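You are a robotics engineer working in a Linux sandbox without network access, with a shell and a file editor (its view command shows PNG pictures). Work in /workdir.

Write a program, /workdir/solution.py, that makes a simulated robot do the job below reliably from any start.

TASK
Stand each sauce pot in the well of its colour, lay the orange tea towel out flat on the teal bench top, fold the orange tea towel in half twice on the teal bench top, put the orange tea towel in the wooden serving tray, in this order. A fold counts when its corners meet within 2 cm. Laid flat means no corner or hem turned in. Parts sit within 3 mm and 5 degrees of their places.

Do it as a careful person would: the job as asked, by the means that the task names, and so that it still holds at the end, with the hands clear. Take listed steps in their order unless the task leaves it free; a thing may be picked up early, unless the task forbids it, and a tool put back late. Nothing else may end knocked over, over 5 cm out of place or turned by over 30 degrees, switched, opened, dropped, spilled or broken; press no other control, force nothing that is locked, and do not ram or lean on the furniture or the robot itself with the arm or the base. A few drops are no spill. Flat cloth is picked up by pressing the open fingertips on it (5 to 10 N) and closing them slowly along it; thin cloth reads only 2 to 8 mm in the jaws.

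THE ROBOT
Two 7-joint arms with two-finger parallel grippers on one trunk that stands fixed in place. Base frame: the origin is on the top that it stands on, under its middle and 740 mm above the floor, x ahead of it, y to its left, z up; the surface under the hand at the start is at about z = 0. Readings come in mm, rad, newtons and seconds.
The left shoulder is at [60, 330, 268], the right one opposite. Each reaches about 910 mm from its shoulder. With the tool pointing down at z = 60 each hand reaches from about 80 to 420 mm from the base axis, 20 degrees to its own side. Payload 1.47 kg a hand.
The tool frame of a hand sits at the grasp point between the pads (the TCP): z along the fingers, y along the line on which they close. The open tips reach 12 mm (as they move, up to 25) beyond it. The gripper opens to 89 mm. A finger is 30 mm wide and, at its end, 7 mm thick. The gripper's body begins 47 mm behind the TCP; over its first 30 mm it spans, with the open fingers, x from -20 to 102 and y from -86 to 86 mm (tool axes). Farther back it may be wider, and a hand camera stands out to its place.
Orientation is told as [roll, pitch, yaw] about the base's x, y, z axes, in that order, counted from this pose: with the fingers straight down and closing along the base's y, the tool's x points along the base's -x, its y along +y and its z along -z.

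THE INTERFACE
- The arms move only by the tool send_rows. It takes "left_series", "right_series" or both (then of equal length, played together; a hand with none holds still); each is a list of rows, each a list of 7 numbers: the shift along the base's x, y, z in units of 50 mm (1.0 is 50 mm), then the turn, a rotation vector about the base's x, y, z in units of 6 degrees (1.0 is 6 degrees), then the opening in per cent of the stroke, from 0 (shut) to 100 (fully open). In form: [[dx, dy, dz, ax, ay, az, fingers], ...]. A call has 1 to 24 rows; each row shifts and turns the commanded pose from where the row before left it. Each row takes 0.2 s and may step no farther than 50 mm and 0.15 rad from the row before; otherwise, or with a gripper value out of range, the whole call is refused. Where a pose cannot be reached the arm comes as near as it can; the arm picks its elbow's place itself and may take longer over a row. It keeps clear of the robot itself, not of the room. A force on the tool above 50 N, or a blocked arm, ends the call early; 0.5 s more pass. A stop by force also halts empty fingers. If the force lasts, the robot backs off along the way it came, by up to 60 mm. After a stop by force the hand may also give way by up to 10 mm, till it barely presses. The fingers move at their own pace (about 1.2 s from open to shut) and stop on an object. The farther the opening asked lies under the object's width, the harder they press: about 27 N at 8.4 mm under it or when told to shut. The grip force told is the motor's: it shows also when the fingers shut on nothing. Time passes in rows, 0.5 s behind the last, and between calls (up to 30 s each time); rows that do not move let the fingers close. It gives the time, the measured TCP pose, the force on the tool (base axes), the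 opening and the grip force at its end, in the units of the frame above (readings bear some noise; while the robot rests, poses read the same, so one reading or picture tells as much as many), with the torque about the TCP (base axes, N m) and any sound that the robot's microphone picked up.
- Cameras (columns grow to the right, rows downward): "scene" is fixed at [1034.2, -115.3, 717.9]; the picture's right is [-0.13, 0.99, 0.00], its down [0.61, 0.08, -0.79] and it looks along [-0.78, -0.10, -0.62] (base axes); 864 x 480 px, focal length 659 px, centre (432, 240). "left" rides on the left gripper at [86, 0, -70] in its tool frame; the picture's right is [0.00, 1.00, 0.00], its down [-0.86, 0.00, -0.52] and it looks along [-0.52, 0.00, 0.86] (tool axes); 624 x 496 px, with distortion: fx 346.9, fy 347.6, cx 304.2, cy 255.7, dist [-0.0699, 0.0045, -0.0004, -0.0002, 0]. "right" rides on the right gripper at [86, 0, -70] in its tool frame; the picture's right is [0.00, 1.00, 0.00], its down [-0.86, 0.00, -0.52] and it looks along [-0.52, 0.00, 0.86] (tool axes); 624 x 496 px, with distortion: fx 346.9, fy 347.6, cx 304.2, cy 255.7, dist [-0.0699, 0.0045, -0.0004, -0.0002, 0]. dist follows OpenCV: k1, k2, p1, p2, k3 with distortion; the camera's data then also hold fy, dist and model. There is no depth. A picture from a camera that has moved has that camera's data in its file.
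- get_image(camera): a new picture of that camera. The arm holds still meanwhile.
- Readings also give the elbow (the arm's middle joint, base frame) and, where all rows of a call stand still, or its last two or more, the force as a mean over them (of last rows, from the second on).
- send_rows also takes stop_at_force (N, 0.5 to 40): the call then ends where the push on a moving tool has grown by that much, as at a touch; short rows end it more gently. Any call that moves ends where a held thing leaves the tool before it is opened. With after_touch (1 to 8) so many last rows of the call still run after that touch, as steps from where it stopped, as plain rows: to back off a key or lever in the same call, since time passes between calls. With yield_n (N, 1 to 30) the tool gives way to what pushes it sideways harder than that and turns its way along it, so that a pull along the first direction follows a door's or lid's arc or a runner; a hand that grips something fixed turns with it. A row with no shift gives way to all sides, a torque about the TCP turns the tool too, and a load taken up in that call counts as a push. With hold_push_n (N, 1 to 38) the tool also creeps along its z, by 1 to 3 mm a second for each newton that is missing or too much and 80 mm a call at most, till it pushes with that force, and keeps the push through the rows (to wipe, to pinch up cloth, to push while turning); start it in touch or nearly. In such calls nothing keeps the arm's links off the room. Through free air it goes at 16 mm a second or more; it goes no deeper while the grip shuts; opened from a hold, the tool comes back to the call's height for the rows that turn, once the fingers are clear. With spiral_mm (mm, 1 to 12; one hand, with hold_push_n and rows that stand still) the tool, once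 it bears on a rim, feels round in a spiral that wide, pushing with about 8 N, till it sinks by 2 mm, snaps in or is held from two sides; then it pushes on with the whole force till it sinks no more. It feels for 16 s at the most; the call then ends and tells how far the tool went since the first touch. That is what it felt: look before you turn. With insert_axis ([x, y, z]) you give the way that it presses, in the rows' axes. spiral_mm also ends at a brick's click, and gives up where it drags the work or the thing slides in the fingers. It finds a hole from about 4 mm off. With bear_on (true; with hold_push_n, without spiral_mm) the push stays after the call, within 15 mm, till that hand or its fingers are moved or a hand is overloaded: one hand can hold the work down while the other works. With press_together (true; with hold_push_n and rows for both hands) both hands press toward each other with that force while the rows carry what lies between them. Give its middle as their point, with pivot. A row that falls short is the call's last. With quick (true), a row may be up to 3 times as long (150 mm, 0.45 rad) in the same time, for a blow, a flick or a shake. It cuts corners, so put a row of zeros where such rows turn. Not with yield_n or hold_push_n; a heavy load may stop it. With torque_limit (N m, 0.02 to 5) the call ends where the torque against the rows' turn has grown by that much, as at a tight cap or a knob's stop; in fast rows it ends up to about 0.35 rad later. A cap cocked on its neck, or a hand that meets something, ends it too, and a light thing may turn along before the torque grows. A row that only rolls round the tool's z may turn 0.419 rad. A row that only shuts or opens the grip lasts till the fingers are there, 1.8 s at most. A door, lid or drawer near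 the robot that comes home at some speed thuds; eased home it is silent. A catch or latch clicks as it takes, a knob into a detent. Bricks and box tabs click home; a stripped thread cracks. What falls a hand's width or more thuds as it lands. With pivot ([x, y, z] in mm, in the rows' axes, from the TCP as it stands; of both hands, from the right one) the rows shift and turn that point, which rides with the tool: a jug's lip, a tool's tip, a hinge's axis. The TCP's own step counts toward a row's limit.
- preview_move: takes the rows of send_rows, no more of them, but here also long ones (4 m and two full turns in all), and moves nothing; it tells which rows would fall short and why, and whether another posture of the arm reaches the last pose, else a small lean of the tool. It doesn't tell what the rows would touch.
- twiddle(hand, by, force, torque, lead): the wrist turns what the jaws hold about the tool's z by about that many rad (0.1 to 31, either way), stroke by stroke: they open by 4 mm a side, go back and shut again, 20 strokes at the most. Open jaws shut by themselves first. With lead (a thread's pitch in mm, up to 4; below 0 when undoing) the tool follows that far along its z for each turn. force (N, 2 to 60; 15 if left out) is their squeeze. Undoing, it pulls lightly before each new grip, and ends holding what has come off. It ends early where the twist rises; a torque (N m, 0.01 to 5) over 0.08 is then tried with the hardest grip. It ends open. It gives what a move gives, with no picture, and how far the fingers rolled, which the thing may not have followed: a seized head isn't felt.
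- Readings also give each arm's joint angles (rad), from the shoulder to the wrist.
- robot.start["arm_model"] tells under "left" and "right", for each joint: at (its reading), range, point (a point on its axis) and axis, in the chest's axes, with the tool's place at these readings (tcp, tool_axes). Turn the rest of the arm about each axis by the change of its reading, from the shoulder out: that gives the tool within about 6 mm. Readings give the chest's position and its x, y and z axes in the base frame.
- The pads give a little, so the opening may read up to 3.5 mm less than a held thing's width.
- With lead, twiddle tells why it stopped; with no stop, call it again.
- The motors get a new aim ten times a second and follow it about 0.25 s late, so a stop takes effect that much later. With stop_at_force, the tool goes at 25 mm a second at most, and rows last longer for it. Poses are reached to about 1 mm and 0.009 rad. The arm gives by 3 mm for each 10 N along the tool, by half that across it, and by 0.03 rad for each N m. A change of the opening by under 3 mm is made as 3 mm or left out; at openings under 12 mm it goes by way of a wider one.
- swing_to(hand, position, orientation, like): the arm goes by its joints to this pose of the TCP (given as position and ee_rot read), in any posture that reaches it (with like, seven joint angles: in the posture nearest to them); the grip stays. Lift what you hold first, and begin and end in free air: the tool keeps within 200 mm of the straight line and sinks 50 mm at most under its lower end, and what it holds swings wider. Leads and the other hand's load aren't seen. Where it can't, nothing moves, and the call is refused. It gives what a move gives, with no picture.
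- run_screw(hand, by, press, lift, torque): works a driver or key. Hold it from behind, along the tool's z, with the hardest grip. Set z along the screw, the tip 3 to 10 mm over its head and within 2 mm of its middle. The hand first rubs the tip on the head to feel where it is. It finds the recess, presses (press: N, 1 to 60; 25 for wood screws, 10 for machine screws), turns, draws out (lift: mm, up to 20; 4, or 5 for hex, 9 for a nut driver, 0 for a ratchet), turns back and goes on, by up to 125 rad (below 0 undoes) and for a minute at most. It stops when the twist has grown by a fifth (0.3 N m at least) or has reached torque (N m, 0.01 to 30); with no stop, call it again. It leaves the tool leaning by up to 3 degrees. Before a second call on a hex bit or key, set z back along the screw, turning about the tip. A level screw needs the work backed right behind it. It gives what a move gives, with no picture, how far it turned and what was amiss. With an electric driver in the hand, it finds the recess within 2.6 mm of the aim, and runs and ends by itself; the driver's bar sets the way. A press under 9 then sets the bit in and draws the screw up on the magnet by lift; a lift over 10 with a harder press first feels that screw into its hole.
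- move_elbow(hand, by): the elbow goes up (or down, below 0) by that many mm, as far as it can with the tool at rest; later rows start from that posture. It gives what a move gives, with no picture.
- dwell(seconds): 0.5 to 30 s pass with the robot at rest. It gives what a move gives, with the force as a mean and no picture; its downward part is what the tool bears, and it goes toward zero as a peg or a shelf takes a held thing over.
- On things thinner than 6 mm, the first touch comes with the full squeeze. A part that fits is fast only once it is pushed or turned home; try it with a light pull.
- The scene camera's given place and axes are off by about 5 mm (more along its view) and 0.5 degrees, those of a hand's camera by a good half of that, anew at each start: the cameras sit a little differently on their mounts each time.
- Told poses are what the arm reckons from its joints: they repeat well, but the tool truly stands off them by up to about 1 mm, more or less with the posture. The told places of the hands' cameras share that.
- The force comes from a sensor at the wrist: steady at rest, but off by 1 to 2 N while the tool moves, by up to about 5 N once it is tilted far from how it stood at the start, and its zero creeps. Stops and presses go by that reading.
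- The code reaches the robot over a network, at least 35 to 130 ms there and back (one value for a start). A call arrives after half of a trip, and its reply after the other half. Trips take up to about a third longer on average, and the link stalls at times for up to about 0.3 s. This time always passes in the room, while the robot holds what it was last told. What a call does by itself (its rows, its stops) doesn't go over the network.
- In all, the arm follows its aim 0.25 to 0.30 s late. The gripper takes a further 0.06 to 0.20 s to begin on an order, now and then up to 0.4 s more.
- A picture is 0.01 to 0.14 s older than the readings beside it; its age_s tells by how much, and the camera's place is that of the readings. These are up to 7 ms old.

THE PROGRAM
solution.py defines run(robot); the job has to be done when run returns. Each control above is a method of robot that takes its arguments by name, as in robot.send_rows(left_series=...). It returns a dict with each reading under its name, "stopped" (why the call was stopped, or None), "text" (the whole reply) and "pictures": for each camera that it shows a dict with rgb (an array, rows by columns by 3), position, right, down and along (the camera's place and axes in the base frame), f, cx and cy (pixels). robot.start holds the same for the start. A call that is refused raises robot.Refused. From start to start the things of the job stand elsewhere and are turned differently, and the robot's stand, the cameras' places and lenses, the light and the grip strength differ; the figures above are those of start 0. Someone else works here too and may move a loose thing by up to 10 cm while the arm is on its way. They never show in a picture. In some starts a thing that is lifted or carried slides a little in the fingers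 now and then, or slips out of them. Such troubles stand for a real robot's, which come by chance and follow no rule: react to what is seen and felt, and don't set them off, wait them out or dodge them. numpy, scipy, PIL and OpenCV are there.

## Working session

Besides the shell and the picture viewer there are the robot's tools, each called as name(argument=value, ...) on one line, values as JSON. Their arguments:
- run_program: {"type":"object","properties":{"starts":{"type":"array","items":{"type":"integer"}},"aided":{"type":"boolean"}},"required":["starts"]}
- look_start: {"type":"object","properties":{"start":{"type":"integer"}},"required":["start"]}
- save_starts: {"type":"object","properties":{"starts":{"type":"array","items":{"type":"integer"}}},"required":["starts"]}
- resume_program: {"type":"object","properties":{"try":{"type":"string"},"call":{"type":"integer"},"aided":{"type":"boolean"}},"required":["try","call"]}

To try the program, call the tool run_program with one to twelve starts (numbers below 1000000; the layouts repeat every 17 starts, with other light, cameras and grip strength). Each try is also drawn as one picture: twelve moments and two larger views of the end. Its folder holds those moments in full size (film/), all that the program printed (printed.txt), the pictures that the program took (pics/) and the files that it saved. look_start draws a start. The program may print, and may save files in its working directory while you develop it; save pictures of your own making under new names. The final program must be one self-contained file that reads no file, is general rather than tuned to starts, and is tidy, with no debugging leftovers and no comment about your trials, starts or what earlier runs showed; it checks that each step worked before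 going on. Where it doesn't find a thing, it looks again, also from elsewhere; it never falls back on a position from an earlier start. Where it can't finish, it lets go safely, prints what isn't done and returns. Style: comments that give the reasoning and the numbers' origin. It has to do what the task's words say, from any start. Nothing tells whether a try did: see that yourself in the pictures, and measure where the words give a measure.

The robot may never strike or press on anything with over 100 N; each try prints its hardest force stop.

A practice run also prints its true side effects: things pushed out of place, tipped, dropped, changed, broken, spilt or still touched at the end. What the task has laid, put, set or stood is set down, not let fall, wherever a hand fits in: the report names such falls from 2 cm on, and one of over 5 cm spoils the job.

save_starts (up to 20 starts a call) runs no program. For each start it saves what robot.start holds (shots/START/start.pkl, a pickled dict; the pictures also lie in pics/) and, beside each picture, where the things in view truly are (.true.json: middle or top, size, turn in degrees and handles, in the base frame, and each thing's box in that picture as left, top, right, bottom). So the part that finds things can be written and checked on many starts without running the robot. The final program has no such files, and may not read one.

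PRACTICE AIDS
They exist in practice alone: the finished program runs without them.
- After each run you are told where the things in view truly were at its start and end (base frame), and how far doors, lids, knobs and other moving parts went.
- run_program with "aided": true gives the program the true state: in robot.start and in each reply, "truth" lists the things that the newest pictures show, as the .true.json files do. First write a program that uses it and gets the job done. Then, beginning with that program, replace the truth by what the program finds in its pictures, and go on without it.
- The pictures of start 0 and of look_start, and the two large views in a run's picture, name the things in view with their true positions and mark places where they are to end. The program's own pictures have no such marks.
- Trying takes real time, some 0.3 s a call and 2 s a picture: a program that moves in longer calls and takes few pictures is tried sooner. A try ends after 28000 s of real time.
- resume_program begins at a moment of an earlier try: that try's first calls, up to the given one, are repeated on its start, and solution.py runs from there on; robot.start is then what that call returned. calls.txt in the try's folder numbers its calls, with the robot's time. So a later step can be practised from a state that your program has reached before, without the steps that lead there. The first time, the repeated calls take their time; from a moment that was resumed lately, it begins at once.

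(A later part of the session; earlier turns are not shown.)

```bash
cd /workdir; cat dev/p4_towel.py | head -420
```

```text
# ------------------------------------------------------------ handling cloth

AHEAD = np.array([1.0, 0.0])
EDGE_GAP, HEM_IN, END_IN = 40.0, 14.0, 21.0
TIP_GAP = 50.0
STROKE_OUT = 45.0
SLOPE = 1.15   # mm along the bench for each mm down while laying: the cloth stays taut


class ClothHands(PotJob):
    """Pinching, lifting and laying. The lead hand is the one on the towel's side of
    the bench, the aid is the other. Places are those of the fingertips."""

    def choose_sides(self):
        if not self.heap:
            self.survey()
        if not self.heap:
            raise GiveUp("the towel was not found")
        self.lead = "right" if self.heap[0][1] < self.tray.middle[1] else "left"
        self.aid = other(self.lead)
        self.side = np.array([0.0, np.sign(self.shoulder[self.lead][1])])
        self.yaw = heading(-self.side)   # both hands close across the towel's length
        self.last_seen, self.heap = np.array(self.heap[0][:2]), []
        self.areas = {way: self.work_area(way) for way in (1, -1)}
        self.middle = (self.areas[1] + self.areas[-1]) / 2

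    def tips(self, hand):
        pose = self.pose(hand)
        return pose.p + tip_length(self.opening(hand)) * pose.axes[:, 2]

    def tips_at(self, hand, place, yaw, gap=0.0):
        """The pose with the fingertips there that leans least, from or toward the shoulder."""
        outward = direction(self.bearing(hand, place))
        for lean in sorted(range(-40, 57, 4), key=abs):
            pose = Pose.leaning(np.zeros(3), yaw, lean * outward)
            pose = pose.to(place - tip_length(gap) * pose.axes[:, 2])
            if self.in_reach(hand, pose):
                return pose
        return None

    def lay_path(self, middle, way):
        """Where a long hem's middle goes to lay the towel round `middle`; `way` is 1 for
        a drag away from the robot and -1 for one toward it."""
        end = middle + way * (SHORT / 2 - 10) * AHEAD
        return [at(end - way * SLOPE * 260 * AHEAD, 265), at(end, 5)]

    def work_area(self, way):
        """The middle of the best place for the flat towel: well inside the bench, clear
        of the tray and the arms' feet, and in easy reach of both hands."""
        def cramp(middle):
            flat = rectangle(middle, 0, np.array([SHORT, LONG]))
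            start = self.lay_path(middle, way)[0][:2]
            swept = np.concatenate([np.linspace(p - LONG / 2 * self.side, p + LONG / 2 * self.side, 9)
                                    for p in np.linspace(start, middle + way * SHORT / 2 * AHEAD, 5)])
            margins = (depth_in(self.bench, flat).min() - 15, self.room_at(at(swept, 5)),
                       depth_in(self.bench, start + way * 20 * AHEAD),
                       depth_in(self.bench, middle + 260 * self.side) + 20)
            return sum(max(0.0, 55 - m) ** 2 for m in margins) / 60

        def strain(middle):
            start, end = self.lay_path(middle, way)
            goals = [(hand, point + at(s * self.side, 0)) for point in (start, end + at(way * STROKE_OUT * AHEAD, 0))
                     for hand, s in ((self.aid, -178), (self.lead, 178), (self.lead, 235))]
            goals += [(hand, at(middle + s * self.side + x * AHEAD, z)) for x in (-120, 120) for z in (5, 70)
                      for hand, s in ((self.aid, -178), (self.lead, 178))]
            goals += [(self.lead, at(middle + x * AHEAD, 5)) for x in (-70, 70)]
            poses = [self.tips_at(hand, place, self.yaw) for hand, place in goals]
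            return sum(100 if p is None else np.linalg.norm(p.lean) / (4 if p.p[2] < 150 else 8) for p in poses)

        places = [p for p in self.bench_places(15.0) if p[0] > 240 and -30 < p @ self.side < 520
                  and depth_in(self.bench, p) > SHORT / 2]
        costs = np.array([cramp(p) for p in places])
        best, least = None, np.inf
        for k in np.argsort(costs):
            if costs[k] >= least:
                break
            total = costs[k] + strain(places[k])
            best, least = (places[k], total) if total < least else (best, least)
        if best is None:
            raise GiveUp("no room was found to spread the towel")
        LOG("area", way, best, least, cramp(best))
        return best

    def tip_poses(self, paths):
        """Poses that take the fingertips through way points, given for each hand as
        (place, yaw); None if one of them is out of reach."""
        here = {h: np.r_[self.tips(h), self.pose(h).yaw] for h in paths}
        poses = {h: [] for h in paths}
        for goals in zip(*paths.values()):
            there = {h: np.r_[p, self.unwound(h, Pose(p, yaw)).yaw] for h, (p, yaw) in zip(paths, goals)}
            # The lean that keeps a pose in reach changes along the way.
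            count = int(max(dist(here[h], there[h]) for h in paths) / 70) + 1
            for h in paths:
                poses[h] += [self.tips_at(h, x[:3], x[3], self.gap[h]) for x in np.linspace(here[h], there[h], count + 1)[1:]]
            here = there
        return poses if all(map(all, poses.values())) else None

    def go(self, paths, step=48.0, **options):
        """Moves the fingertips through such way points; tells whether they got there. An
        elbow is not swivelled while the cloth may be taut between the hands."""
        poses = self.tip_poses(paths)
        if poses is None:
            LOG("   UNREACHABLE", [(h, [p for p, _ in path]) for h, path in paths.items()])
            return False
        for hand in poses:
            if not self.has_cloth(other(hand)):
                self.prepare(hand, poses[hand])
        return not self.move(poses, step, **options) and all(self.off(h, poses[h][-1]) < 15 for h in poses)

    def haul(self, paths, step=48.0):
        """The same with cloth in the hands; tells also whether they still have it."""
        return self.go(paths, step) and all(map(self.has_cloth, paths))

    def lift(self, hands, z, step=30.0):
        return self.go({h: [(at(self.tips(h), max(z, self.tips(h)[2])), self.pose(h).yaw)] for h in hands}, step)

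    def has_cloth(self, hand):
        return self.gap[hand] == 0 and self.opening(hand) > 1.2   # one layer reads 2.5 mm

    def stand_off(self, hand):
        """Takes an empty hand just out of the towel's space, toward its own side."""
        outward = self.side if hand == self.lead else -self.side
        place = at((420, self.last_seen[1]) + 370 * outward, 230)
        if (self.tips(hand) - place)[:2] @ outward < -20:
            self.gap[hand] = EDGE_GAP
            goal = self.tips_at(hand, place, self.yaw, EDGE_GAP)
            if goal is None or not self.travel(hand, goal):
                self.park(hand)

    def see_from(self, hand, place, distance, yaw=180.0, z=2.0):
        """The towel's outline from above that place; by default with the picture's long
        side along the towel's length."""
        self.gap[hand] = STROKE
        for turn, lean in itertools.product((0, 20, -20, 45, -45), (0, 12, -12, -24, -36)):
            twist = wrap(yaw + turn - self.bearing(hand, place) - 180)
            pose = self.viewpoint(hand, at(place, z), distance, twist, lean)
            if self.in_reach(hand, pose) and self.clearance(pose, STROKE) > 10 and self.travel(hand, pose):
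                return self.outline_now(hand, z)
        self.park(hand)
        return None

    def outline_now(self, hand, z=2.0):
        seen = Outline(self.look(hand), self.bench, self.tray, z)
        LOG("  pic", self.calls, hand, "t", self.now["time"], seen.found and (seen.area / LONG / SHORT, seen.box, seen.gaps, seen.free.mean()), TRUE(self, "towel"))
        return seen if seen.found else None

    def see_towel(self, distance=480.0):
        """The whole towel; it is looked for again if it is not, or only partly, in view."""
        seen = None
        for attempt in range(3):
            self.stand_off(self.aid)
            seen = self.see_from(self.lead, self.last_seen, distance + 30 * attempt)
            if seen is not None:
                moved, self.last_seen = dist(seen.middle, self.last_seen), seen.middle
                if seen.free.mean() > 0.9 or moved < 25:
                    return seen
            elif attempt < 2:
                self.survey()
                self.choose_sides()
        if seen is None:
            raise GiveUp("the towel was not found")
        return seen

    def pinch_pose(self, hand, place, yaw, gap):
        """The hand just over flat cloth, in reach also 65 mm higher. It may lean a little,
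        but only about the line on which it closes, so that both tips press alike."""
        for lean, turn in itertools.product((0, -7, 7, -14, 14, -21, 21), (0, 180)):
            pose = Pose(np.zeros(3), yaw + turn, (lean, 0))
            pose = pose.to(at(place, 8) - tip_length(gap) * pose.axes[:, 2])
            if self.in_reach(hand, pose) and self.in_reach(hand, pose.moved(65 * UP)) and self.clearance(pose, gap) > 3:
                return pose
        return None

    def hover(self, hand, place, yaw, gap):
        """Takes the hand to where its camera sees that place from close by, and looks."""
        self.gap[hand] = gap
        low = self.pinch_pose(hand, place, yaw, gap)
        if low is None:
            LOG("   no pinch pose", hand, place, yaw)
            return None
        for pose in [low.moved(-height * low.axes[:, 2]) for height in (130, 100)] + [low.moved(65 * UP)]:
            if self.in_reach(hand, pose) and self.travel(hand, pose):
                return self.outline_now(hand)
        return None

    def pinch(self, hand, place, yaw, gap, thick=False):
        """Presses the open tips on the cloth with 7 N and closes them slowly along it.
        A heap is felt for first. Tells whether there is cloth in the jaws."""
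        self.gap[hand] = gap
        pose = self.pinch_pose(hand, place, yaw, gap)
        if pose is None or not self.travel(hand, pose.moved(65 * UP)):
            return False
        if thick:
            self.move({hand: pose.moved(30 * UP)}, 25.0)
            self.move({hand: pose}, 6.0, stop_at_force=6.0)
        else:
            self.move({hand: pose}, 20.0)
        gaps = np.r_[[gap] * 5, np.linspace(gap, 0, 5)[1:]]
        self.send({hand: [[0.0] * 6 + [100 * g / STROKE] for g in gaps.tolist()]}, hold_push_n=7.0)
        self.gap[hand] = 0.0
        LOG("  pinch", hand, place, pose.yaw, pose.lean[0], "->", self.tips(hand), self.opening(hand), self.now["time"])
        if not self.has_cloth(hand):
            self.release([hand])
        return self.has_cloth(hand)

    def release(self, hands, slide=(0.0, 0.0), gap=32.0):
        """Opens the fingers, strokes the pinched ridge out along `slide`, and lifts."""
        self.grip(dict.fromkeys(hands, gap))
        if np.any(slide):
            any(self.go({h: [(self.tips(h) + at(slide, 0) * part, self.pose(h).yaw)] for h in hands}, 16.0) for part in (1.0, 0.5))
        if not self.lift(hands, 85.0, 40.0):
            self.move({h: self.pose(h).moved(-50 * self.pose(h).axes[:, 2]) for h in hands}, 40.0)

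    def drop_all(self):
        """Lowers whatever cloth the hands hold, if they can in the work area, and lets go."""
        held = {h: self.tips(h) for h in HANDS if self.gap[h] == 0}
        if not held:
            return
        if any(self.has_cloth(h) and p[2] > 40 for h, p in held.items()):
            shift = at(self.middle - np.mean(list(held.values()), axis=0)[:2], 0)
            self.go({h: [(p + shift, self.pose(h).yaw)] for h, p in held.items()})
        self.go({h: [(at(self.tips(h), min(18.0, p[2])), self.pose(h).yaw)] for h, p in held.items() if self.has_cloth(h)}, 30.0)
        self.release(held, gap=60.0)


# ------------------------------------------------------ laying the towel flat

def hem_pinch(corner, toward):
    """Where to pinch a corner by the hem that runs toward the given place, and that hem's
    direction and outward normal. One finger stands beside the hem and the other on the
    cloth, so that only a narrow strip is gathered."""
    k = int(np.argmax(np.array(corner.sides) @ (toward - corner.place)))
    hem = corner.sides[k]
    inward = left_of(hem) * (1 - 2 * k)
    return corner.place + END_IN * hem + HEM_IN * inward, hem, -inward


def corner_flaw(corner, toward):
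    """Near 0 for a square corner with straight sides, one of which runs toward the place."""
    skew = min(abs(wrap(heading(side) - heading(toward - corner.place))) for side in corner.sides)
    return abs(corner.angle - 90) / 20 + max(0.0, corner.crooked - 1.5) / 2 + skew / 20


class Flatten(ClothHands):
    """Lifted by the two corners of a long hem, the towel hangs flat and can be laid
    flat. In a heap these corners are not to be seen, so gravity finds them: the end
    that trails last is a corner, the end that trails last from a corner is the opposite
    one, and when the towel is laid from these two the other two stick out."""

    def is_flat(self, seen):
        size = seen.box[2]
        return (seen.area > 0.965 * LONG * SHORT and np.abs(size - (LONG, SHORT)).max() < 14
                and seen.gaps.max() < 12)

    def tip_yaw(self, hand, tip):
        """The yaw at which the hand closes across a tip."""
        yaw = heading(tip.spot - tip.place)
        return yaw if hand == self.lead else self.yaw + np.clip(wrap(yaw + 180 - self.yaw), -50, 50)

    def best_end(self, seen):
        """Of the ends that the lead hand can pinch, the way to the one that sticks out
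        most; a square corner counts for more."""
        def merit(way):
            tip = seen.tip(way)
            if not self.pinch_pose(self.lead, tip.spot, self.tip_yaw(self.lead, tip), TIP_GAP):
                return -np.inf
            square = any(dist(c.place, tip.place) < 15 and abs(c.angle - 85) < 20 for c in seen.corners)
            return dist(tip.place, seen.middle) + 40 * square + 30 * tip.plain + self.chance.uniform(0, 25)

        return max(direction(np.arange(0.0, 360.0, 20.0)), key=merit)

    def take_end(self, hand, seen, way):
        """Pinches the towel across the end that lies farthest along `way`."""
        tip = seen.tip(way)
        seen = self.hover(hand, tip.spot, self.tip_yaw(hand, tip), TIP_GAP)
        if seen is None:
            return False
        LOG("  end", hand, tip, seen.tip(way, tip.place))
        tip = seen.tip(way, tip.place)
        return (tip.plain or hand == self.lead) and self.pinch(hand, tip.spot, self.tip_yaw(hand, tip), TIP_GAP, thick=True)

    def trail(self):
        """The lead hand lifts the towel clear, over the aid's end of the work area, and
        lays most of it out toward its own side."""
        hand, middle = self.lead, self.middle
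        start, turned = middle - 240 * self.side, self.yaw - 60 * self.side[1]
        self.last_seen = start
        self.stand_off(self.aid)
        via = (self.tips(hand)[:2] + start) / 2
        via[0] = max(via[0], middle[0])
        return (self.lift([hand], 60.0) and self.has_cloth(hand)
                and self.haul({hand: [(at(via, 400), turned), (at(start, 480), turned)]})
                and self.haul({hand: [(at(middle + 195 * self.side, 165), self.yaw)]}, 35.0))

    def take_corner(self, hand, corner, toward):
        """Pinches a corner by its hem. Returns how the hem's outward side lies to the
        hand's yaw (1 for its left, -1 for its right), or 0 if it was not taken."""
        for close in (False, True):
            spot, hem, outward = hem_pinch(corner, toward)
            yaw = heading(hem if hand == self.lead else -hem)
            if not close:
                seen = self.hover(hand, spot, yaw, EDGE_GAP)
                near = [c for c in (seen.corners if seen else []) if dist(c.place, corner.place) < 25]
                if near:
                    corner = min(near, key=lambda c: dist(c.place, corner.place))
                elif seen is None or np.linalg.norm(seen.points - corner.place, axis=1).min() > 15:
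                    return 0
        LOG("  corner", hand, corner.place, corner.angle, corner.crooked, bool(near))
        if not self.pinch(hand, spot, yaw, EDGE_GAP):
            return 0
        return int(np.sign(outward @ direction(yaw + 90)))

    def spread(self, way):
        """Lifts the towel with both hands, draws it taut between them and lays it down
        with a drag along `way`. Tells whether both hands still have it."""
        middle = self.areas[way]
        span = np.clip(dist(*(self.tips(h)[:2] for h in HANDS)) - 20, 215, 330)
        offset = {self.aid: -178.0, self.lead: span - 178.0}

        def both(points):
            return {h: [(p + at(offset[h] * self.side, 0), self.yaw) for p in points] for h in HANDS}

        if not (self.lift(HANDS, 50.0, 25.0) and self.haul(both([at(middle, 300)]), 35.0)):
            return False
        self.go({self.lead: [(at(middle + 270 * self.side, 300), self.yaw)]}, 10.0, stop_at_force=3.0)
        span = (self.tips(self.lead) - self.tips(self.aid))[:2] @ self.side - 4
        offset[self.lead] = span - 178.0
        LOG("  span", span, way, [self.opening(h) for h in HANDS], self.now["time"])
        DEBUG_LOOK(self)
        self.go({self.lead: [(self.tips(self.lead) - at(35 * self.side, 0), self.yaw)]})   # slack for the swivels
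        self.last_seen = middle
        start, end = self.lay_path(middle, way)
        for late, early in sorted(itertools.product(range(0, 81, 20), repeat=2), key=sum):
            path = np.linspace(start + at(way * late * AHEAD, 0), end - at(way * early * AHEAD, 0), 4)
            poses = self.tip_poses(both(path))
            if poses:
                LOG("  lay", late, early, [self.prepare(hand, poses[hand]) for hand in HANDS])
                return self.haul(both(path[:1]), 35.0) and self.haul(both(path[1:]), 28.0)
        return False

    def lay_by_hem(self, outward):
        """Lays the towel with the pinched strips' free edges leading, so that they can be
        stroked out flat."""
        way = int(np.sign(outward * direction(self.yaw + 90)[0]))
        if self.spread(way):
            self.release(HANDS, STROKE_OUT * way * AHEAD)

    def long_hem(self, seen):
        """The two corners, the lead's first, that look most like the ends of a long hem."""
        pairs = []
        for a, b in itertools.permutations(seen.corners, 2):
            length = dist(a.place, b.place)
            if 300 < length < LONG + 20 and unit(a.place - b.place) @ self.side > 0.5:
                (p, e, m), (q, f, n) = hem_pinch(a, b.place), hem_pinch(b, a.place)
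                if (m @ n > 0 and self.pinch_pose(self.lead, p, heading(e), EDGE_GAP)
                        and self.pinch_pose(self.aid, q, heading(-f), EDGE_GAP)):
                    pairs.append((corner_flaw(a, b.place) + corner_flaw(b, a.place) + abs(length - LONG) / 25, a, b))
        LOG("  pairs", [(c, a.place, b.place) for c, a, b in pairs])
        # The more of the towel lies open, the surer it is that its corners are real ones.
        limit = 2.0 + 12 * max(0.0, seen.area / (LONG * SHORT) - 0.5)
        return min((p for p in pairs if p[0] < limit), key=lambda p: p[0], default=None)

    def by_opposite_corners(self):
        """From a trailed towel to one laid from a long hem. Where its trailing end lies too
        near to be the opposite corner, the towel is put down; that end is then a better one."""
        seen = self.see_from(self.aid, self.middle - 100 * self.side, 380.0, self.yaw - 45 * self.side[1])
        length = dist(seen.tip(-self.side).place, self.tips(self.lead)[:2]) if seen else 0.0
        LOG("  length", length)
        self.last_seen = self.middle + 60 * self.side
        if length < 300 or not self.take_end(self.aid, seen, -self.side):
            end = max((self.middle + s * self.side for s in range(200, 330, 20)),
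                      key=lambda p: min(depth_in(self.bench, p), 50) + p @ self.side / 10)
            self.go({self.lead: [(at(end, 18), self.yaw)]}, 35.0)
            return
        if not self.spread(-1):
            return
        self.release([self.lead], -30 * AHEAD, 45.0)
        held = self.tips(self.aid)[:2]
        seen = self.see_from(self.lead, self.last_seen + 30 * self.side, 460.0)
        options = [(corner_flaw(c, held) + abs(dist(c.place, held) - 372) / 30, c)
                   for c in (seen.corners if seen else [])
                   if 270 < dist(c.place, held) < LONG and c.place[0] - held[0] > 70]
        LOG("  options", [(f, c.place) for f, c in options])
        outward = options and self.take_corner(self.lead, min(options, key=lambda o: o[0])[1], held)
        if outward:
            self.lay_by_hem(outward)

    def lay_flat(self):
        trailed = False
        for _ in range(16):
            seen = self.see_towel()
            if self.is_flat(seen):
                return seen
            pair = self.long_hem(seen)
            LOG("FLATTEN", "hem" if pair else "trailed" if trailed else "heap", self.now["time"])
            if pair:
                _, a, b = pair
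                outward = self.take_corner(self.lead, a, b.place)
                if outward and self.take_corner(self.aid, b, a.place):
                    self.lay_by_hem(outward)
                trailed = False
            else:
                trailed = self.take_end(self.lead, seen, -self.side if trailed else self.best_end(seen)) and self.trail()
                if trailed:
                    self.by_opposite_corners()
            self.drop_all()
            DEBUG_LIMIT(self)
        raise GiveUp("the towel could not be laid flat")


# ------------------------------------------------- folding and putting it away

class TowelJob(Flatten):
    """A fold is made from its crease: pinched there and lifted, the two halves hang side
    by side, and they stay so when the towel is laid down with a drag."""

    def __init__(self, robot):
        super().__init__(robot)
```

```bash
cd /workdir; sed -n 420,520p dev/p4_towel.py; cat dev/dbg.py; cat dev/e4.py dev/e5.py dev/e6.py; cat dev/p1t_see.py
```

```text
        super().__init__(robot)
        self.crease = AHEAD
        self.chance = np.random.default_rng(0)   # so that a repeated try differs a little

    def fold_lengthwise(self, seen):
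        middle, yaw, size = seen.box
        along = direction(yaw) * np.sign(direction(yaw) @ self.side)
        for hand, sign in ((self.lead, 1), (self.aid, -1)):
            rim = seen.points[(seen.points - middle) @ along * sign > size[0] / 2 - 60]
            across = (rim - middle) @ left_of(along)
            spot = middle + sign * (size[0] / 2 - 18) * along + (across.min() + across.max()) / 2 * left_of(along)
            if not self.pinch(hand, spot, heading(-along), EDGE_GAP):
                return False
        held = {h: (self.tips(h), self.pose(h).yaw) for h in HANDS}
        goal = self.middle
        way = left_of(along) * -np.sign(left_of(along)[0])
        if not (self.go({h: [(at(p, 165), y)] for h, (p, y) in held.items()}, 25.0) and all(map(self.has_cloth, HANDS))):
            return False
        DEBUG_LOOK(self)
        end = ((goal - middle) @ way + 67) * way
        if not self.go({h: [(at(p[:2] + end - 170 * way, 150), y), (at(p[:2] + end - 150 * way, 125), y),
                            (at(p[:2] + end, 7), y)] for h, (p, y) in held.items()}, 16.0):
            return False
        self.release(HANDS, 45 * way)
        self.last_seen = middle + end - 67 * way
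        return True

    def fold_across(self, seen):
        middle, yaw, size = seen.box
        way = -direction(yaw) * np.sign(direction(yaw) @ self.side)
        hand = self.lead
        if not self.pinch(hand, middle, heading(way) + 90, 50.0):
            return False
        yaw = self.pose(hand).yaw
        if not (self.go({hand: [(at(middle, 235), yaw)]}, 25.0) and self.has_cloth(hand)):
            return False
        DEBUG_LOOK(self)
        if not self.go({hand: [(at(middle - 100 * way, 215), yaw), (at(middle - 80 * way, 190), yaw),
                               (at(middle + 140 * way, 9), yaw)]}, 16.0):
            return False
        self.release([hand], 45 * way, 36.0)
        self.last_seen, self.crease = middle + 45 * way, way
        return True

    def put_in_tray(self, seen):
        middle, yaw, size = seen.box
        out = direction(yaw) * np.sign(direction(yaw) @ self.crease)
        spot = middle + (size[0] / 2 - 20) * out
        plans = []
        for hand, sign, turn in itertools.product(HANDS, (-1, 1), (90, -90)):
            way = sign * direction(self.tray.yaw)
            take = self.pinch_pose(hand, spot, heading(out) + turn, 50.0)
            yaw = take and take.yaw + heading(way) - heading(out)
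            path = [at(self.tray.middle - 105 * way, 300), at(self.tray.middle - 112 * way, 205),
                    at(self.tray.middle + 88 * way, FLOOR_Z + 9)]
            poses = take and [self.tips_at(hand, p, yaw) for p in path]
            if poses and all(poses):
                cost = sum(np.linalg.norm(p.lean) for p in poses + [take]) + 12 * (sign > 0) + abs(self.twist(hand, poses[0]) - self.twist(hand, take)) / 20
                plans.append((cost, hand, take, yaw, path, way))
        if not plans:
            raise GiveUp("no hand reaches both the towel and the tray")
        _, hand, take, yaw, path, way = min(plans, key=lambda p: p[0])
        LOG("TRAY", hand, spot, take.yaw, yaw, way, _)
        self.park(other(hand))
        if not self.pinch(hand, spot, take.yaw, 50.0):
            return False
        self.go({hand: [(at(spot - 60 * out, 110), take.yaw), (at(spot - 90 * out, 300), take.yaw)]}, 25.0)
        DEBUG_LOOK(self)
        self.travel(hand, self.tips_at(hand, path[0], yaw), 30.0)
        self.go({hand: [(p, yaw) for p in path[1:]]}, 14.0)
        self.release([hand], gap=22.0)
        self.hand = hand
        return True

    def do_towel(self):
        self.choose_sides()
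        seen = self.lay_flat()
        LOG("FOLD1", self.now["time"])
        self.fold_lengthwise(seen)
        self.drop_all()
        seen = self.see_towel()
        LOG("FOLD2", self.now["time"])
        self.fold_across(seen)
        self.drop_all()
        seen = self.see_towel(380.0)
        self.put_in_tray(seen)
        self.drop_all()
        self.look_at(self.hand, at(self.tray.middle, 10), 380.0)
        LOG("END", self.now["time"], TRUE(self, "towel"))

import time as _time, traceback as _tb
np.set_printoptions(precision=2, suppress=True, linewidth=200)
def _f(x):
    if isinstance(x, (float, np.floating)): return '%.3g' % x if abs(x) < 100 else '%.0f' % x
    if isinstance(x, np.ndarray):
        m = np.abs(x).max() if x.size else 0
        return str(np.round(x.astype(float), 2).tolist() if m < 5 else np.round(x.astype(float), 1).tolist() if m < 100 else np.round(x).astype(int).tolist()).replace(' ', '')
    if isinstance(x, (tuple, list)): return '(' + ' '.join(map(_f, x)) + ')'
    if isinstance(x, dict): return '{' + ' '.join(_f(np.array(v) if isinstance(v, list) else v) for v in x.values()) + '}'
    return str(x)
def LOG(*a):
    with open('log.txt', 'a') as f: print(*map(_f, a), file=f)
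def truth(a, name):
    r = [x for x in a.now.get('truth') or [] if name in x['name']]
    return r[0] if r else None
def TRUE(a, name):
    t = truth(a, {'red': 'chilli', 'white': 'garlic', 'green': 'mint', 'yellow': 'mango'}.get(name, name))
    return t and {k: v for k, v in t.items() if k in (('own_corners', 'lies_open', 'top_z') if name == 'towel' else ('centre', 'tilt'))}
def DEBUG_LOOK(a):
    if a.aided: a.look('scene'); LOG('  scene', a.calls, TRUE(a, 'towel'))
def DEBUG_LIMIT(a):
    if a.now['time'] > T_LIMIT: raise GiveUp('time')
T_LIMIT = 420
class Dbg(TowelJob):
    calls = 0
    def note(self, reply):
        self.calls += 1
        if reply.get('stopped') and 'as was asked' not in reply['stopped']: LOG('   STOP', self.calls, reply['stopped'][:110])
        for h in HANDS:
            if reply.get(h + '_elbow', [0])[0] < -100: LOG('   ELBOW', self.calls, h, np.array(reply[h + '_elbow']))
        return super().note(reply)
    def reaches(self, paths):
        self.calls += 1
        r = super().reaches(paths)
        if not r: LOG('   short', self.calls, [(h, p[-1].p, p[-1].yaw, p[-1].lean) for h, p in paths.items()])
        return r
    def travel(self, hand, goal, *a, **k):
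        r = super().travel(hand, goal, *a, **k)
        if not r: LOG('   no travel', self.calls, hand, self.pose(hand).p, goal.p, goal.yaw, goal.lean)
        return r
    def move(self, paths, step=48.0, **o):
        r = super().move(paths, step, **o)
        for h, p in paths.items():
            g = p if isinstance(p, Pose) else p[-1]
            if not r and self.off(h, g) > 8: LOG('   OFF', self.calls, h, self.pose(h).p, g.p, g.yaw, g.lean)
        return r
def main(robot, *steps):
    j = Dbg(robot); j.aided = bool(robot.start.get('truth'))
    try:
        for s in steps: s(j)
    except GiveUp as e: LOG('GIVEUP', e); print('GIVEUP', e)
    except Exception: LOG(_tb.format_exc()); print(_tb.format_exc()[-300:])
    j.drop_all() if hasattr(j, 'lead') else None
    for h in HANDS: j.park(h)
    LOG('done', j.now['time'], _time.process_time())
def run(robot):
    main(robot, Dbg.survey, Dbg.stand_pots, Dbg.do_towel)
def run(robot):
    def skip(j):
        j.pots = {}; j.well_colours = list(COLOURS)
        j.is_flat = lambda seen: seen.area > 0.72 * LONG * SHORT
    main(robot, Dbg.survey, skip, Dbg.do_towel)
def run(robot):
    main(robot, Dbg.survey, Dbg.stand_pots)


# --------------------------------------------------------- finding the towel

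LONG, SHORT = 398.0, 268.0   # the towel's sides, measured in pictures of it lying flat

# The sides point away from the corner; the cloth lies anticlockwise from the first.
Corner = namedtuple("Corner", "place sides angle crooked")
Tip = namedtuple("Tip", "place spot plain")


def disc(radius):
    return cv2.getStructuringElement(cv2.MORPH_ELLIPSE, (2 * radius + 1,) * 2)


def find_heap(views, bench, tray):
    """The crumpled towel as two posts to keep off, a wide low and a narrow high one."""
    grid = Grid(bench.min(axis=0), bench.max(axis=0), 4.0)
    orange = (grid.share(views, "orange", 25.0) > 0.3) & (depth_in(tray.footprint, grid.xy) < -10)
    points = outline(ndimage.binary_opening(ndimage.binary_closing(orange, iterations=3), iterations=2))
    if len(points) < 40:
        return []
    middle, radius = cv2.minEnclosingCircle(grid.place(points[:, ::-1]).astype(np.float32))
    return [(*middle, 0.9 * radius, 0, 40), (*middle, 0.5 * radius, 0, 90)]


class Outline:
    """The towel's outline on a level plane, from one picture: a point every 2 mm,
    anticlockwise. `free` tells where bare bench shows just outside it, so that it is
    the cloth's edge there and not the edge of something that hides the cloth."""

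    def __init__(self, view, bench, tray, z=2.0):
        self.view = view
        grid = Grid(bench.min(axis=0), bench.max(axis=0), 1.5)
        allowed = depth_in(bench, grid.xy) > 0
        if tray is not None:
            # Wood is close to the towel's colour, so all that the tray hides is left out.
            foot, eye = tray.footprint, view.origin
            tops = eye[:2] + (foot - eye[:2]) * eye[2] / (eye[2] - WALL_Z)
            allowed &= depth_in(cv2.convexHull(np.r_[foot, tops].astype(np.float32))[:, 0], grid.xy) < -6
        orange, cloth = (((view.sample(view.mask[m], at(grid.xy, z)) > 0.5) & allowed).astype(np.uint8)
                         for m in ("orange", "cloth"))
        # The pale stripes count only beside orange: the arms have nearly their colour.
        orange = cv2.morphologyEx(orange, cv2.MORPH_OPEN, np.ones((2, 2), np.uint8)) & orange
        mask = cv2.morphologyEx(orange, cv2.MORPH_CLOSE, disc(6)) | cloth & cv2.dilate(orange, disc(7))
        mask = cv2.morphologyEx(mask, cv2.MORPH_CLOSE, disc(2))
        border = outline(cv2.morphologyEx(mask, cv2.MORPH_OPEN, disc(2)))
        self.found = len(border) > 60
        if not self.found:
            return
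        self.cells = grid.xy[cv2.fillPoly(np.zeros_like(mask), [border], 1) > 0]
        self.area = len(self.cells) * grid.cell ** 2
        self.middle = self.cells.mean(axis=0)
        points = ndimage.gaussian_filter1d(grid.place(border[:, ::-1]), 1.0, axis=0, mode="wrap")
        if cv2.contourArea(points.astype(np.float32), oriented=True) < 0:
            points = points[::-1]
        run = np.cumsum(np.linalg.norm(points - np.roll(points, 1, axis=0), axis=1))
        even = np.arange(0.0, run[-1], 2.0)
        points = np.stack([np.interp(even, run, c, period=run[-1]) for c in points.T], axis=1)
        along = np.roll(points, -2, axis=0) - np.roll(points, 2, axis=0)
        outward = -left_of(along) / np.maximum(np.linalg.norm(along, axis=1, keepdims=True), 1e-6)
        self.points = points + grid.cell / 2 * outward   # the border ran through the cells' middles
        teal = view.sample(view.mask["teal"], at(self.points + 6 * outward, z))
        self.free = ndimage.uniform_filter1d(teal, 7, mode="wrap") > 0.35

    @cached_property
    def corners(self):
        """Where the outline turns outward by 35 degrees or more within 30 mm either way."""
        points, count = self.points, len(self.points)
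        ahead, behind = (np.roll(points, k, axis=0) - points for k in (-15, 15))
        angles = np.degrees(np.arctan2(*behind.T[::-1]) - np.arctan2(*ahead.T[::-1])) % 360
        sharpest = ndimage.minimum_filter1d(angles, 25, mode="wrap")
        corners = []
        for i in np.nonzero((angles == sharpest) & (angles < 145))[0]:
            if self.free[(i + np.arange(-18, 19)) % count].mean() < 0.85:
                continue
            lines, crooked = [], 0.0
            for sign in (1, -1):
                part = points[(i + sign * np.arange(3, 26)) % count]
                side = np.linalg.svd(part - part.mean(axis=0))[2][0]
                lines.append((part.mean(axis=0), side * np.sign(side @ (part[-1] - part[0]))))
                crooked += float(np.std(part @ left_of(side)))
            (p, a), (q, b) = lines
            meet = p + a * np.linalg.lstsq(np.c_[a, -b], q - p, rcond=None)[0][0]
            corners.append(Corner(meet if dist(meet, points[i]) < 12 else points[i], (a, b),
                                  (heading(b) - heading(a)) % 360, crooked))
        return corners

    @cached_property
    def box(self):
        """The tightest rectangle round it: middle, direction of the long side, size."""
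        middle, size, yaw = cv2.minAreaRect(self.points.astype(np.float32))
        return np.array(middle), yaw + 90 * (size[0] < size[1]), np.array(sorted(size, reverse=True))

    @cached_property
    def gaps(self):
        """How far the cloth stays from each corner of that rectangle."""
        return np.linalg.norm(rectangle(*self.box)[:, None] - self.points, axis=2).min(axis=1)

    def tip(self, way, near=None):
        """The end that lies farthest along `way`, of those within 60 mm of `near` if that
        is given: its place, the middle of the cloth 35 mm in from it, and whether it is
        in plain view."""
        astray = 0 if near is None else np.linalg.norm(self.points - near, axis=1) > 60
        i = (self.points @ way - 1e4 * astray).argmax()
        ring = self.cells[np.abs(np.linalg.norm(self.cells - self.points[i], axis=1) - 35) < 6]
        plain = self.free[(i + np.arange(-10, 11)) % len(self.free)].mean() > 0.6
        return Tip(self.points[i], ring.mean(axis=0) if len(ring) else self.middle, plain)
```

```bash
cd /workdir; cat dev/p3_pots.py
```

```text
# --------------------------------------------------------------- the survey

SURE = 0.8   # pots score 0.85 or more, other patches 0.72 or less


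class Survey(Room):
    """Finds the bench and the things on it, and how the hands' cameras are mounted."""

    def __init__(self, robot):
        super().__init__(robot)
        self.well_colours = None

    @property
    def wells(self):
        return dict(zip(self.well_colours, self.tray.wells))

    def stands(self, colour):
        return colour in self.pots and dist(self.pots[colour][0], self.wells[colour]) < 5

    def set_tray(self, tray):
        """The pots that stand in their wells go where the tray goes."""
        standing = [c for c in COLOURS if self.well_colours and self.stands(c)]
        self.tray = tray
        self.pots.update({c: (self.wells[c], FLOOR_Z) for c in standing})

    def overviews(self, back=False):
        """Pictures of the whole bench from 500 mm up, each hand sweeping its half;
        with `back`, from other places, which show what lies behind the arms' feet."""
        stations = ([(400, 50, 175, 14), (400, 330, 180, 14), (410, 400, 180, -12), (330, 570, 195, 14)] if not back else
                    [(260, 70, 150, 0), (470, 200, 180, -10), (140, 640, 235, 0)])
        views = []
        self.gap = dict.fromkeys(HANDS, STROKE)
        for pair in zip(stations, stations[::-1]):
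            goals = {h: Pose((x, side * y, 430), side * yaw, (lean, 0))
                     for h, side, (x, y, yaw, lean) in zip(HANDS, (1, -1), pair)}
            ways = {h: self.route(h, self.pose(h), goals[h]) for h in HANDS}
            for hand in HANDS:
                self.prepare(hand, ways[hand])
            self.move(ways)
            views += [self.look(h) for h in HANDS]
        return views

    def survey(self):
        """Looks for everything afresh; where something is missing, from other places too."""
        if self.bench is None:
            # The arms may start with the wrist near its stop, so they first swing to a
            # plain posture, the one farther out first so that the other finds room.
            for hand in sorted(HANDS, key=lambda h: -self.pose(h).p[1] * self.shoulder[h][1]):
                self.swing(hand, Pose((400, self.shoulder[hand][1], 430), 180, (14, 0)))
        else:
            for hand in sorted(HANDS, key=lambda h: self.pose(h).p[1] * self.shoulder[h][1]):
                self.park(hand)
        views, tray = [], None
        for back in (False, True):
            views += self.overviews(back)
            bench = find_bench(views) if self.bench is None else self.bench
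            tray = None if bench is None else find_tray(views, bench)
            if tray is None:
                continue
            # This search is good to 8 mm; a closer measure within that still holds.
            if self.tray is None or np.abs(tray.footprint - self.tray.footprint).max() > 12:
                self.set_tray(tray)
            self.bench = bench
            self.heap = find_heap(views, bench, self.tray)
            self.note_pots(views)
            if self.heap and len(self.pots) == len(COLOURS):
                break
        LOG("survey", self.now["time"], self.bench, tray and (tray.middle, tray.yaw), self.heap, list(self.pots.items()))
        if tray is None:
            raise GiveUp("the tray was not found")

    def bench_places(self, step):
        places = Grid(self.bench.min(axis=0), self.bench.max(axis=0), step).xy.reshape(-1, 2)
        return places[depth_in(self.bench, places) > 0]

    def note_pots(self, views):
        places = self.bench_places(4.0)
        in_tray = depth_in(self.tray.footprint, places) > 0
        for colour in COLOURS:
            if self.well_colours and self.stands(colour):
                continue
            self.pots.pop(colour, None)
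            for region, foot in ((places[~in_tray], 0.0), (places[in_tray], FLOOR_Z)):
                found = [f for f in (find_pot(v, colour, region, foot) for v in views) if f[0] > SURE]
                if found and colour not in self.pots:
                    best = max(found, key=lambda f: f[0])[1]
                    self.pots[colour] = np.median([p for _, p in found if dist(p, best) < 20], axis=0), foot

    def sightings(self, hand, target, find):
        """What `find` makes of up to three close pictures, the hand turned three ways."""
        self.park(other(hand))
        self.gap[hand] = STROKE
        sides = [(-80, -55, -110), (0, 25, -25), (80, 55, 110)]
        if self.twist(hand, self.pose(hand)) > 0:
            sides.reverse()
        views = (self.look_at(hand, target, 235, twists) for twists in sides)
        found = [(view, find(view)) for view in views if view is not None]
        return [(view, places) for view, places in found if places is not None]

    def calibrate_on_wells(self, hand):
        """Finds this hand's camera mount, and with it the wells to half a millimetre."""
        def rims(view):
            places, scores = find_rims(view, self.tray)
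            return places if scores.min() > 0.05 else None

        seen = self.sightings(hand, at(self.tray.wells.mean(axis=0), RIM_Z), rims)
        if len(seen) < 2:
            return False
        mount, x, misfit = fit_mount(seen, RIM_Z, lambda x: Tray(x[:2], x[2]).wells,
                                     np.r_[self.tray.middle, self.tray.yaw])
        LOG("mount wells", hand, len(seen), mount, misfit)
        if misfit > 1.5:
            return False
        self.mount[hand], self.tray = mount, Tray(x[:2], x[2])
        votes = sum(rim_votes(*sighting) for sighting in seen)
        self.well_colours = [COLOURS[k] for k in optimize.linear_sum_assignment(-votes)[1]]
        return True

    def calibrate_on_pot(self, hand, colour):
        old, foot = self.pots[colour]

        def lid(view):
            score, place = find_pot(view, colour, Grid(old - 20, old + 20, 2.0).xy.reshape(-1, 2), foot)
            return place[None] if score > SURE else None

        seen = self.sightings(hand, at(old, foot + POT_HEIGHT), lid)
        if len(seen) < 2:
            return False
        mount, place, misfit = fit_mount(seen, foot + POT_HEIGHT, lambda x: x[None], old)
        LOG("mount pot", hand, len(seen), mount, misfit)
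        if misfit > 1.5:
            return False
        self.mount[hand], self.pots[colour] = mount, (place, foot)
        return True

    def calibrate(self):
        """The wells are the best marks; a hand that is too far from them uses a pot."""
        first = self.nearer_hand(self.tray.wells.mean(axis=0))
        for _ in range(3):
            if self.calibrate_on_wells(first):
                break
            self.survey()
        else:
            raise GiveUp("the wells were not found")
        hand = other(first)
        foot = self.shoulder[hand][:2]
        if dist(self.tray.wells.mean(axis=0), foot) > 620 or not self.calibrate_on_wells(hand):
            handy = sorted(self.pots, key=lambda c: abs(dist(self.pots[c][0], foot) - 380))
            any(self.calibrate_on_pot(hand, colour) for colour in handy[:2])


# ------------------------------------------------------------------ the pots

POT_GAP, RELEASE_GAP = 56.0, 45.0   # 10 mm a side to take a pot, 5 mm to let it go
GRASP_Z = 46.0                      # the pads' middle over the pot's foot: above the tray's wall


def pot_pose(place, foot, yaw, lean):
    """The hand round a pot; the pads' middle lies 10 mm beyond the TCP. The hand leans
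    only about the line on which it closes, so the pads stay upright."""
    pose = Pose(np.zeros(3), yaw, (lean, 0))
    return pose.to(at(place, foot + GRASP_Z) - 10 * pose.axes[:, 2])


def pot_points(lean):
    """The foot of a held pot, in the tool frame."""
    pose = pot_pose(np.zeros(2), 0.0, 0.0, lean)
    return (at(POT_RADIUS * direction(np.arange(0.0, 360.0, 45.0)), 0.0) - pose.p) @ pose.axes


class PotJob(Survey):
    """Stands the pots in their wells."""

    def __init__(self, robot):
        super().__init__(robot)
        self.failed = set()   # (colour, hand, lean) with which the arm did not get through

    def holds(self, hand, colour, place, foot, lean, gap):
        """The best ways, with their costs, to have the hand round the pot at this place."""
        options = []
        for twist in np.arange(-150.0, 151.0, 10.0):
            pose = pot_pose(place, foot, self.bearing(hand, place) + 180 + twist, lean)
            above = self.approach(pose)
            if self.in_reach(hand, pose) and self.in_reach(hand, above):
                room = min(self.clearance(p, gap, (colour, "towel")) for p in (pose, pose.toward(above, 0.5), above))
                if room > 3:
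                    options.append((abs(twist) / 60 + 25 / min(room, 25), pose))
        return sorted(options, key=lambda o: o[0])[:8:3]

    @staticmethod
    def approach(pose):
        return pose.moved(-75 * pose.axes[:, 2])

    def plan(self, colour, place, foot):
        """Finds a hand and its poses to take the pot from where it stands to the place."""
        plans = []
        for hand, lean in itertools.product(HANDS, (0, 15, -15, 30, -30, 42, -42)):
            takes = self.holds(hand, colour, *self.pots[colour], lean, POT_GAP)
            sets = self.holds(hand, colour, place, foot, lean, RELEASE_GAP) if takes else []
            cost = abs(lean) / 8 + 10 * ((colour, hand, lean) in self.failed)
            plans += [(cost + a + b + max(self.stretch(hand, p) for p in (take, put)) / 300, hand, take, put)
                      for a, take in takes for b, put in sets]
        for _, hand, take, put in sorted(plans, key=lambda p: p[0])[:40]:
            if (self.clear_route(hand, self.pose(hand), self.approach(take), POT_GAP, self.load[hand])
                    and self.clear_route(hand, take.moved(25 * UP), put.moved(30 * UP), 35,
                                         pot_points(take.lean[0]), (colour,))):
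                return hand, take, put
        return None

    def relay_plan(self, colour):
        """Where no one grip serves both ends, the pot first goes to a free spot from which
        the hand nearer the well can take it with any lean."""
        start, well = self.pots[colour][0], self.wells[colour]
        foot = self.shoulder[self.nearer_hand(well)][:2]
        spots = [p for p in self.bench_places(30.0)
                 if 270 < dist(p, foot) < 540 and dist(p, start) > 60 and p[0] > 170
                 and depth_in(self.bench, p) > 70 and self.room_at(at(p, 10)[None], (colour,)) > 55]
        for spot in sorted(spots, key=lambda p: dist(p, start) + 0.5 * dist(p, well))[:40:8]:
            plan = self.plan(colour, spot, 0.0)
            if plan:
                return plan
        raise GiveUp("no way was found to reach the %s pot" % colour)

    def has_pot(self, hand):
        return 29 < self.opening(hand) < 38

    def take_pot(self, colour, hand, take):
        """Looks once more from just above, since the pot may have been moved, and grips it.
        Returns the pose in which it was gripped, or None."""
        self.park(other(hand))
        self.gap[hand] = POT_GAP
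        if not self.travel(hand, self.approach(take)):
            self.failed.add((colour, hand, take.lean[0]))
            self.park(hand)
            return None
        old, foot = self.pots.pop(colour)
        score, place = find_pot(self.look(hand), colour, Grid(old - 130, old + 130, 2.0).xy.reshape(-1, 2), foot)
        LOG("take", colour, hand, score, place, old, TRUE(self, colour))
        if score < SURE - 0.15:
            return None
        if dist(place, old) > 15:
            if score > SURE:
                self.pots[colour] = place, foot
            return None
        take = pot_pose(place, foot, take.yaw, take.lean[0])
        way = [take.moved(-45 * take.axes[:, 2]), take]
        self.prepare(hand, way + [take.moved(75 * UP)])
        if self.reaches({hand: way}) and not self.move({hand: way}, 25.0):
            self.settle(hand, take)
            self.grip({hand: 0.0})
            if self.has_pot(hand):
                self.load[hand] = pot_points(take.lean[0])
                self.move({hand: take.moved(25 * UP)}, 25.0)
                return take
        self.failed.add((colour, hand, take.lean[0]))
        self.let_go(hand, POT_GAP)
        return None

    def let_go(self, hand, gap=RELEASE_GAP):
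        self.grip({hand: gap})
        self.load[hand] = np.zeros((0, 3))
        self.move({hand: self.approach(self.pose(hand))}, 30.0)

    def carry(self, hand, goal):
        return self.travel(hand, goal, 35.0) and self.has_pot(hand)

    def lower(self, hand, goal):
        """Lowers the held pot till it bears; tells how far above the goal the hand is then.
        Brushing a well's wall stays under 10 N."""
        self.move({hand: goal.moved(-1.5 * UP)}, 5.0, stop_at_force=10.0)
        LOG("lowered", self.pose(hand).p - goal.p, self.force(hand), bool(self.now["stopped"]))
        return self.pose(hand).p[2] - goal.p[2]

    def set_down(self, colour, hand, put):
        """Stands the held pot on the bench or on the tray's floor, and lets it go."""
        if self.carry(hand, put.moved(20 * UP)):
            self.lower(hand, put)
            pads = put.p + 10 * put.axes[:, 2]
            self.pots[colour] = pads[:2], round(pads[2] - GRASP_Z)
        elif self.has_pot(hand):
            return False
        self.let_go(hand)
        return True

    def sight_well(self, colour, hand, put):
        """Holds the pot so that the camera sees the well just past it, 12 degrees off the
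        fingers' direction. Returns the well's place and how far the pot has slid, or None."""
        well = self.wells[colour]
        for turn, depth, aside in itertools.product((0, 45, -45, 90, -90), (190.0, 225.0, 260.0), (0.21, 0.1)):
            hover = Pose(put.p, put.yaw + turn, put.lean)
            hover = hover.to(at(well, RIM_Z) - hover.axes @ (86 - aside * depth, 0, depth - 70))
            if hover.p[2] > 138 and self.in_reach(hand, hover) and self.carry(hand, hover):
                break
            if not self.has_pot(hand):
                return None
        else:
            LOG("no hover")
            return (well, 0.0) if self.carry(hand, put.moved(70 * UP)) else None
        view, pose = self.look(hand), self.pose(hand)
        rim, score = climb(lambda p: rim_score(view, p), well, 9.0)
        pads = pose.p + 10 * pose.axes[:, 2]
        drop = pot_drop(view, pads[:2], pads[2] - GRASP_Z)
        LOG("rim", colour, rim - well, score, rim_votes(view, rim[None])[0], "drop", drop, pads - (0, 0, 16), TRUE(self, colour))
        if score < 0.05 or COLOURS[rim_votes(view, rim[None]).argmax()] != colour:
            return None
        self.set_tray(Tray(self.tray.middle + rim - well, self.tray.yaw))
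        return rim, drop

    def insert(self, colour, hand, put):
        """Takes the held pot into its well; tells whether it stands there."""
        for _ in range(3):
            sighted = self.sight_well(colour, hand, put)
            if sighted is None:
                return False
            well, drop = sighted
            goal = pot_pose(well, FLOOR_Z, put.yaw, put.lean[0])
            over = goal.moved((24 + drop) * UP)
            way = [goal.moved((70 + drop) * UP), over]
            self.prepare(hand, way + [goal, self.approach(goal)])
            if not self.reaches({hand: way + [goal]}) or self.move({hand: way}, 25.0):
                return False
            self.settle(hand, over)
            # The well is 18 mm deep, so a pot that bears within 8 mm of the floor is in it.
            high = self.lower(hand, goal) - drop
            if high > 8 and self.has_pot(hand):
                self.send({hand: [[0.0] * 7] * 4}, hold_push_n=8.0, spiral_mm=5.0, insert_axis=[0, 0, -1])
                high = self.pose(hand).p[2] - goal.p[2] - drop
                LOG("spiral", high, self.now["text"][:200])
            if high <= 8 and self.has_pot(hand):
                self.let_go(hand)
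                self.pots[colour] = well, FLOOR_Z
                return True
            self.move({hand: self.pose(hand).moved(70 * UP)}, 25.0)
        return False

    def move_pot(self, colour):
        """One step toward the well: into it, or else to a spot from where that is possible."""
        plan = self.plan(colour, self.wells[colour], FLOOR_Z)
        hand, take, put = plan or self.relay_plan(colour)
        LOG("plan" if plan else "relay", colour, hand, take.p, take.yaw, take.lean[0], put.p, put.yaw, self.now["time"])
        origin = self.take_pot(colour, hand, take)
        if origin is None or (self.insert if plan else self.set_down)(colour, hand, put):
            return
        # The way was blocked, the tray has moved or the pot has slipped out.
        self.failed.add((colour, hand, take.lean[0]))
        if not self.has_pot(hand):
            self.let_go(hand)
        elif not self.set_down(colour, hand, origin):
            raise GiveUp("the arm is held up with the %s pot" % colour)
        self.survey()

    def check_pots(self):
        """Looks at the wells and forgets every pot that is not seen in its own."""
        hand = self.nearer_hand(self.tray.wells.mean(axis=0))
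        self.park(other(hand))
        self.gap[hand] = STROKE
        view = self.look_at(hand, at(self.tray.wells.mean(axis=0), FLOOR_Z + POT_HEIGHT), 260)
        for colour, well in self.wells.items() if view else ():
            score, place = find_pot(view, colour, Grid(well - 12, well + 12, 1.5).xy.reshape(-1, 2), FLOOR_Z)
            LOG("check", colour, score, place is not None and place - well)
            if score < 0.5 or dist(place, well) > 7:
                del self.pots[colour]
        return all(map(self.stands, COLOURS))

    def stand_pots(self):
        self.calibrate()
        for _ in range(24):   # eight moves at the most if all goes well
            todo = [c for c in COLOURS if not self.stands(c)]
            if not todo and self.check_pots():
                return
            if len(self.pots) < len(COLOURS):
                self.survey()
            todo = [c for c in self.pots if not self.stands(c)]
            if todo:
                # A well near an arm's foot needs a leaning hand, so it is filled
                # while its neighbours are empty.
                self.move_pot(min(todo, key=lambda c: min(dist(self.wells[c], s[:2]) for s in self.shoulder.values())))
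            elif len(self.pots) < len(COLOURS):
                break
        raise GiveUp("not in their wells: " + ", ".join(c for c in COLOURS if not self.stands(c)))
```

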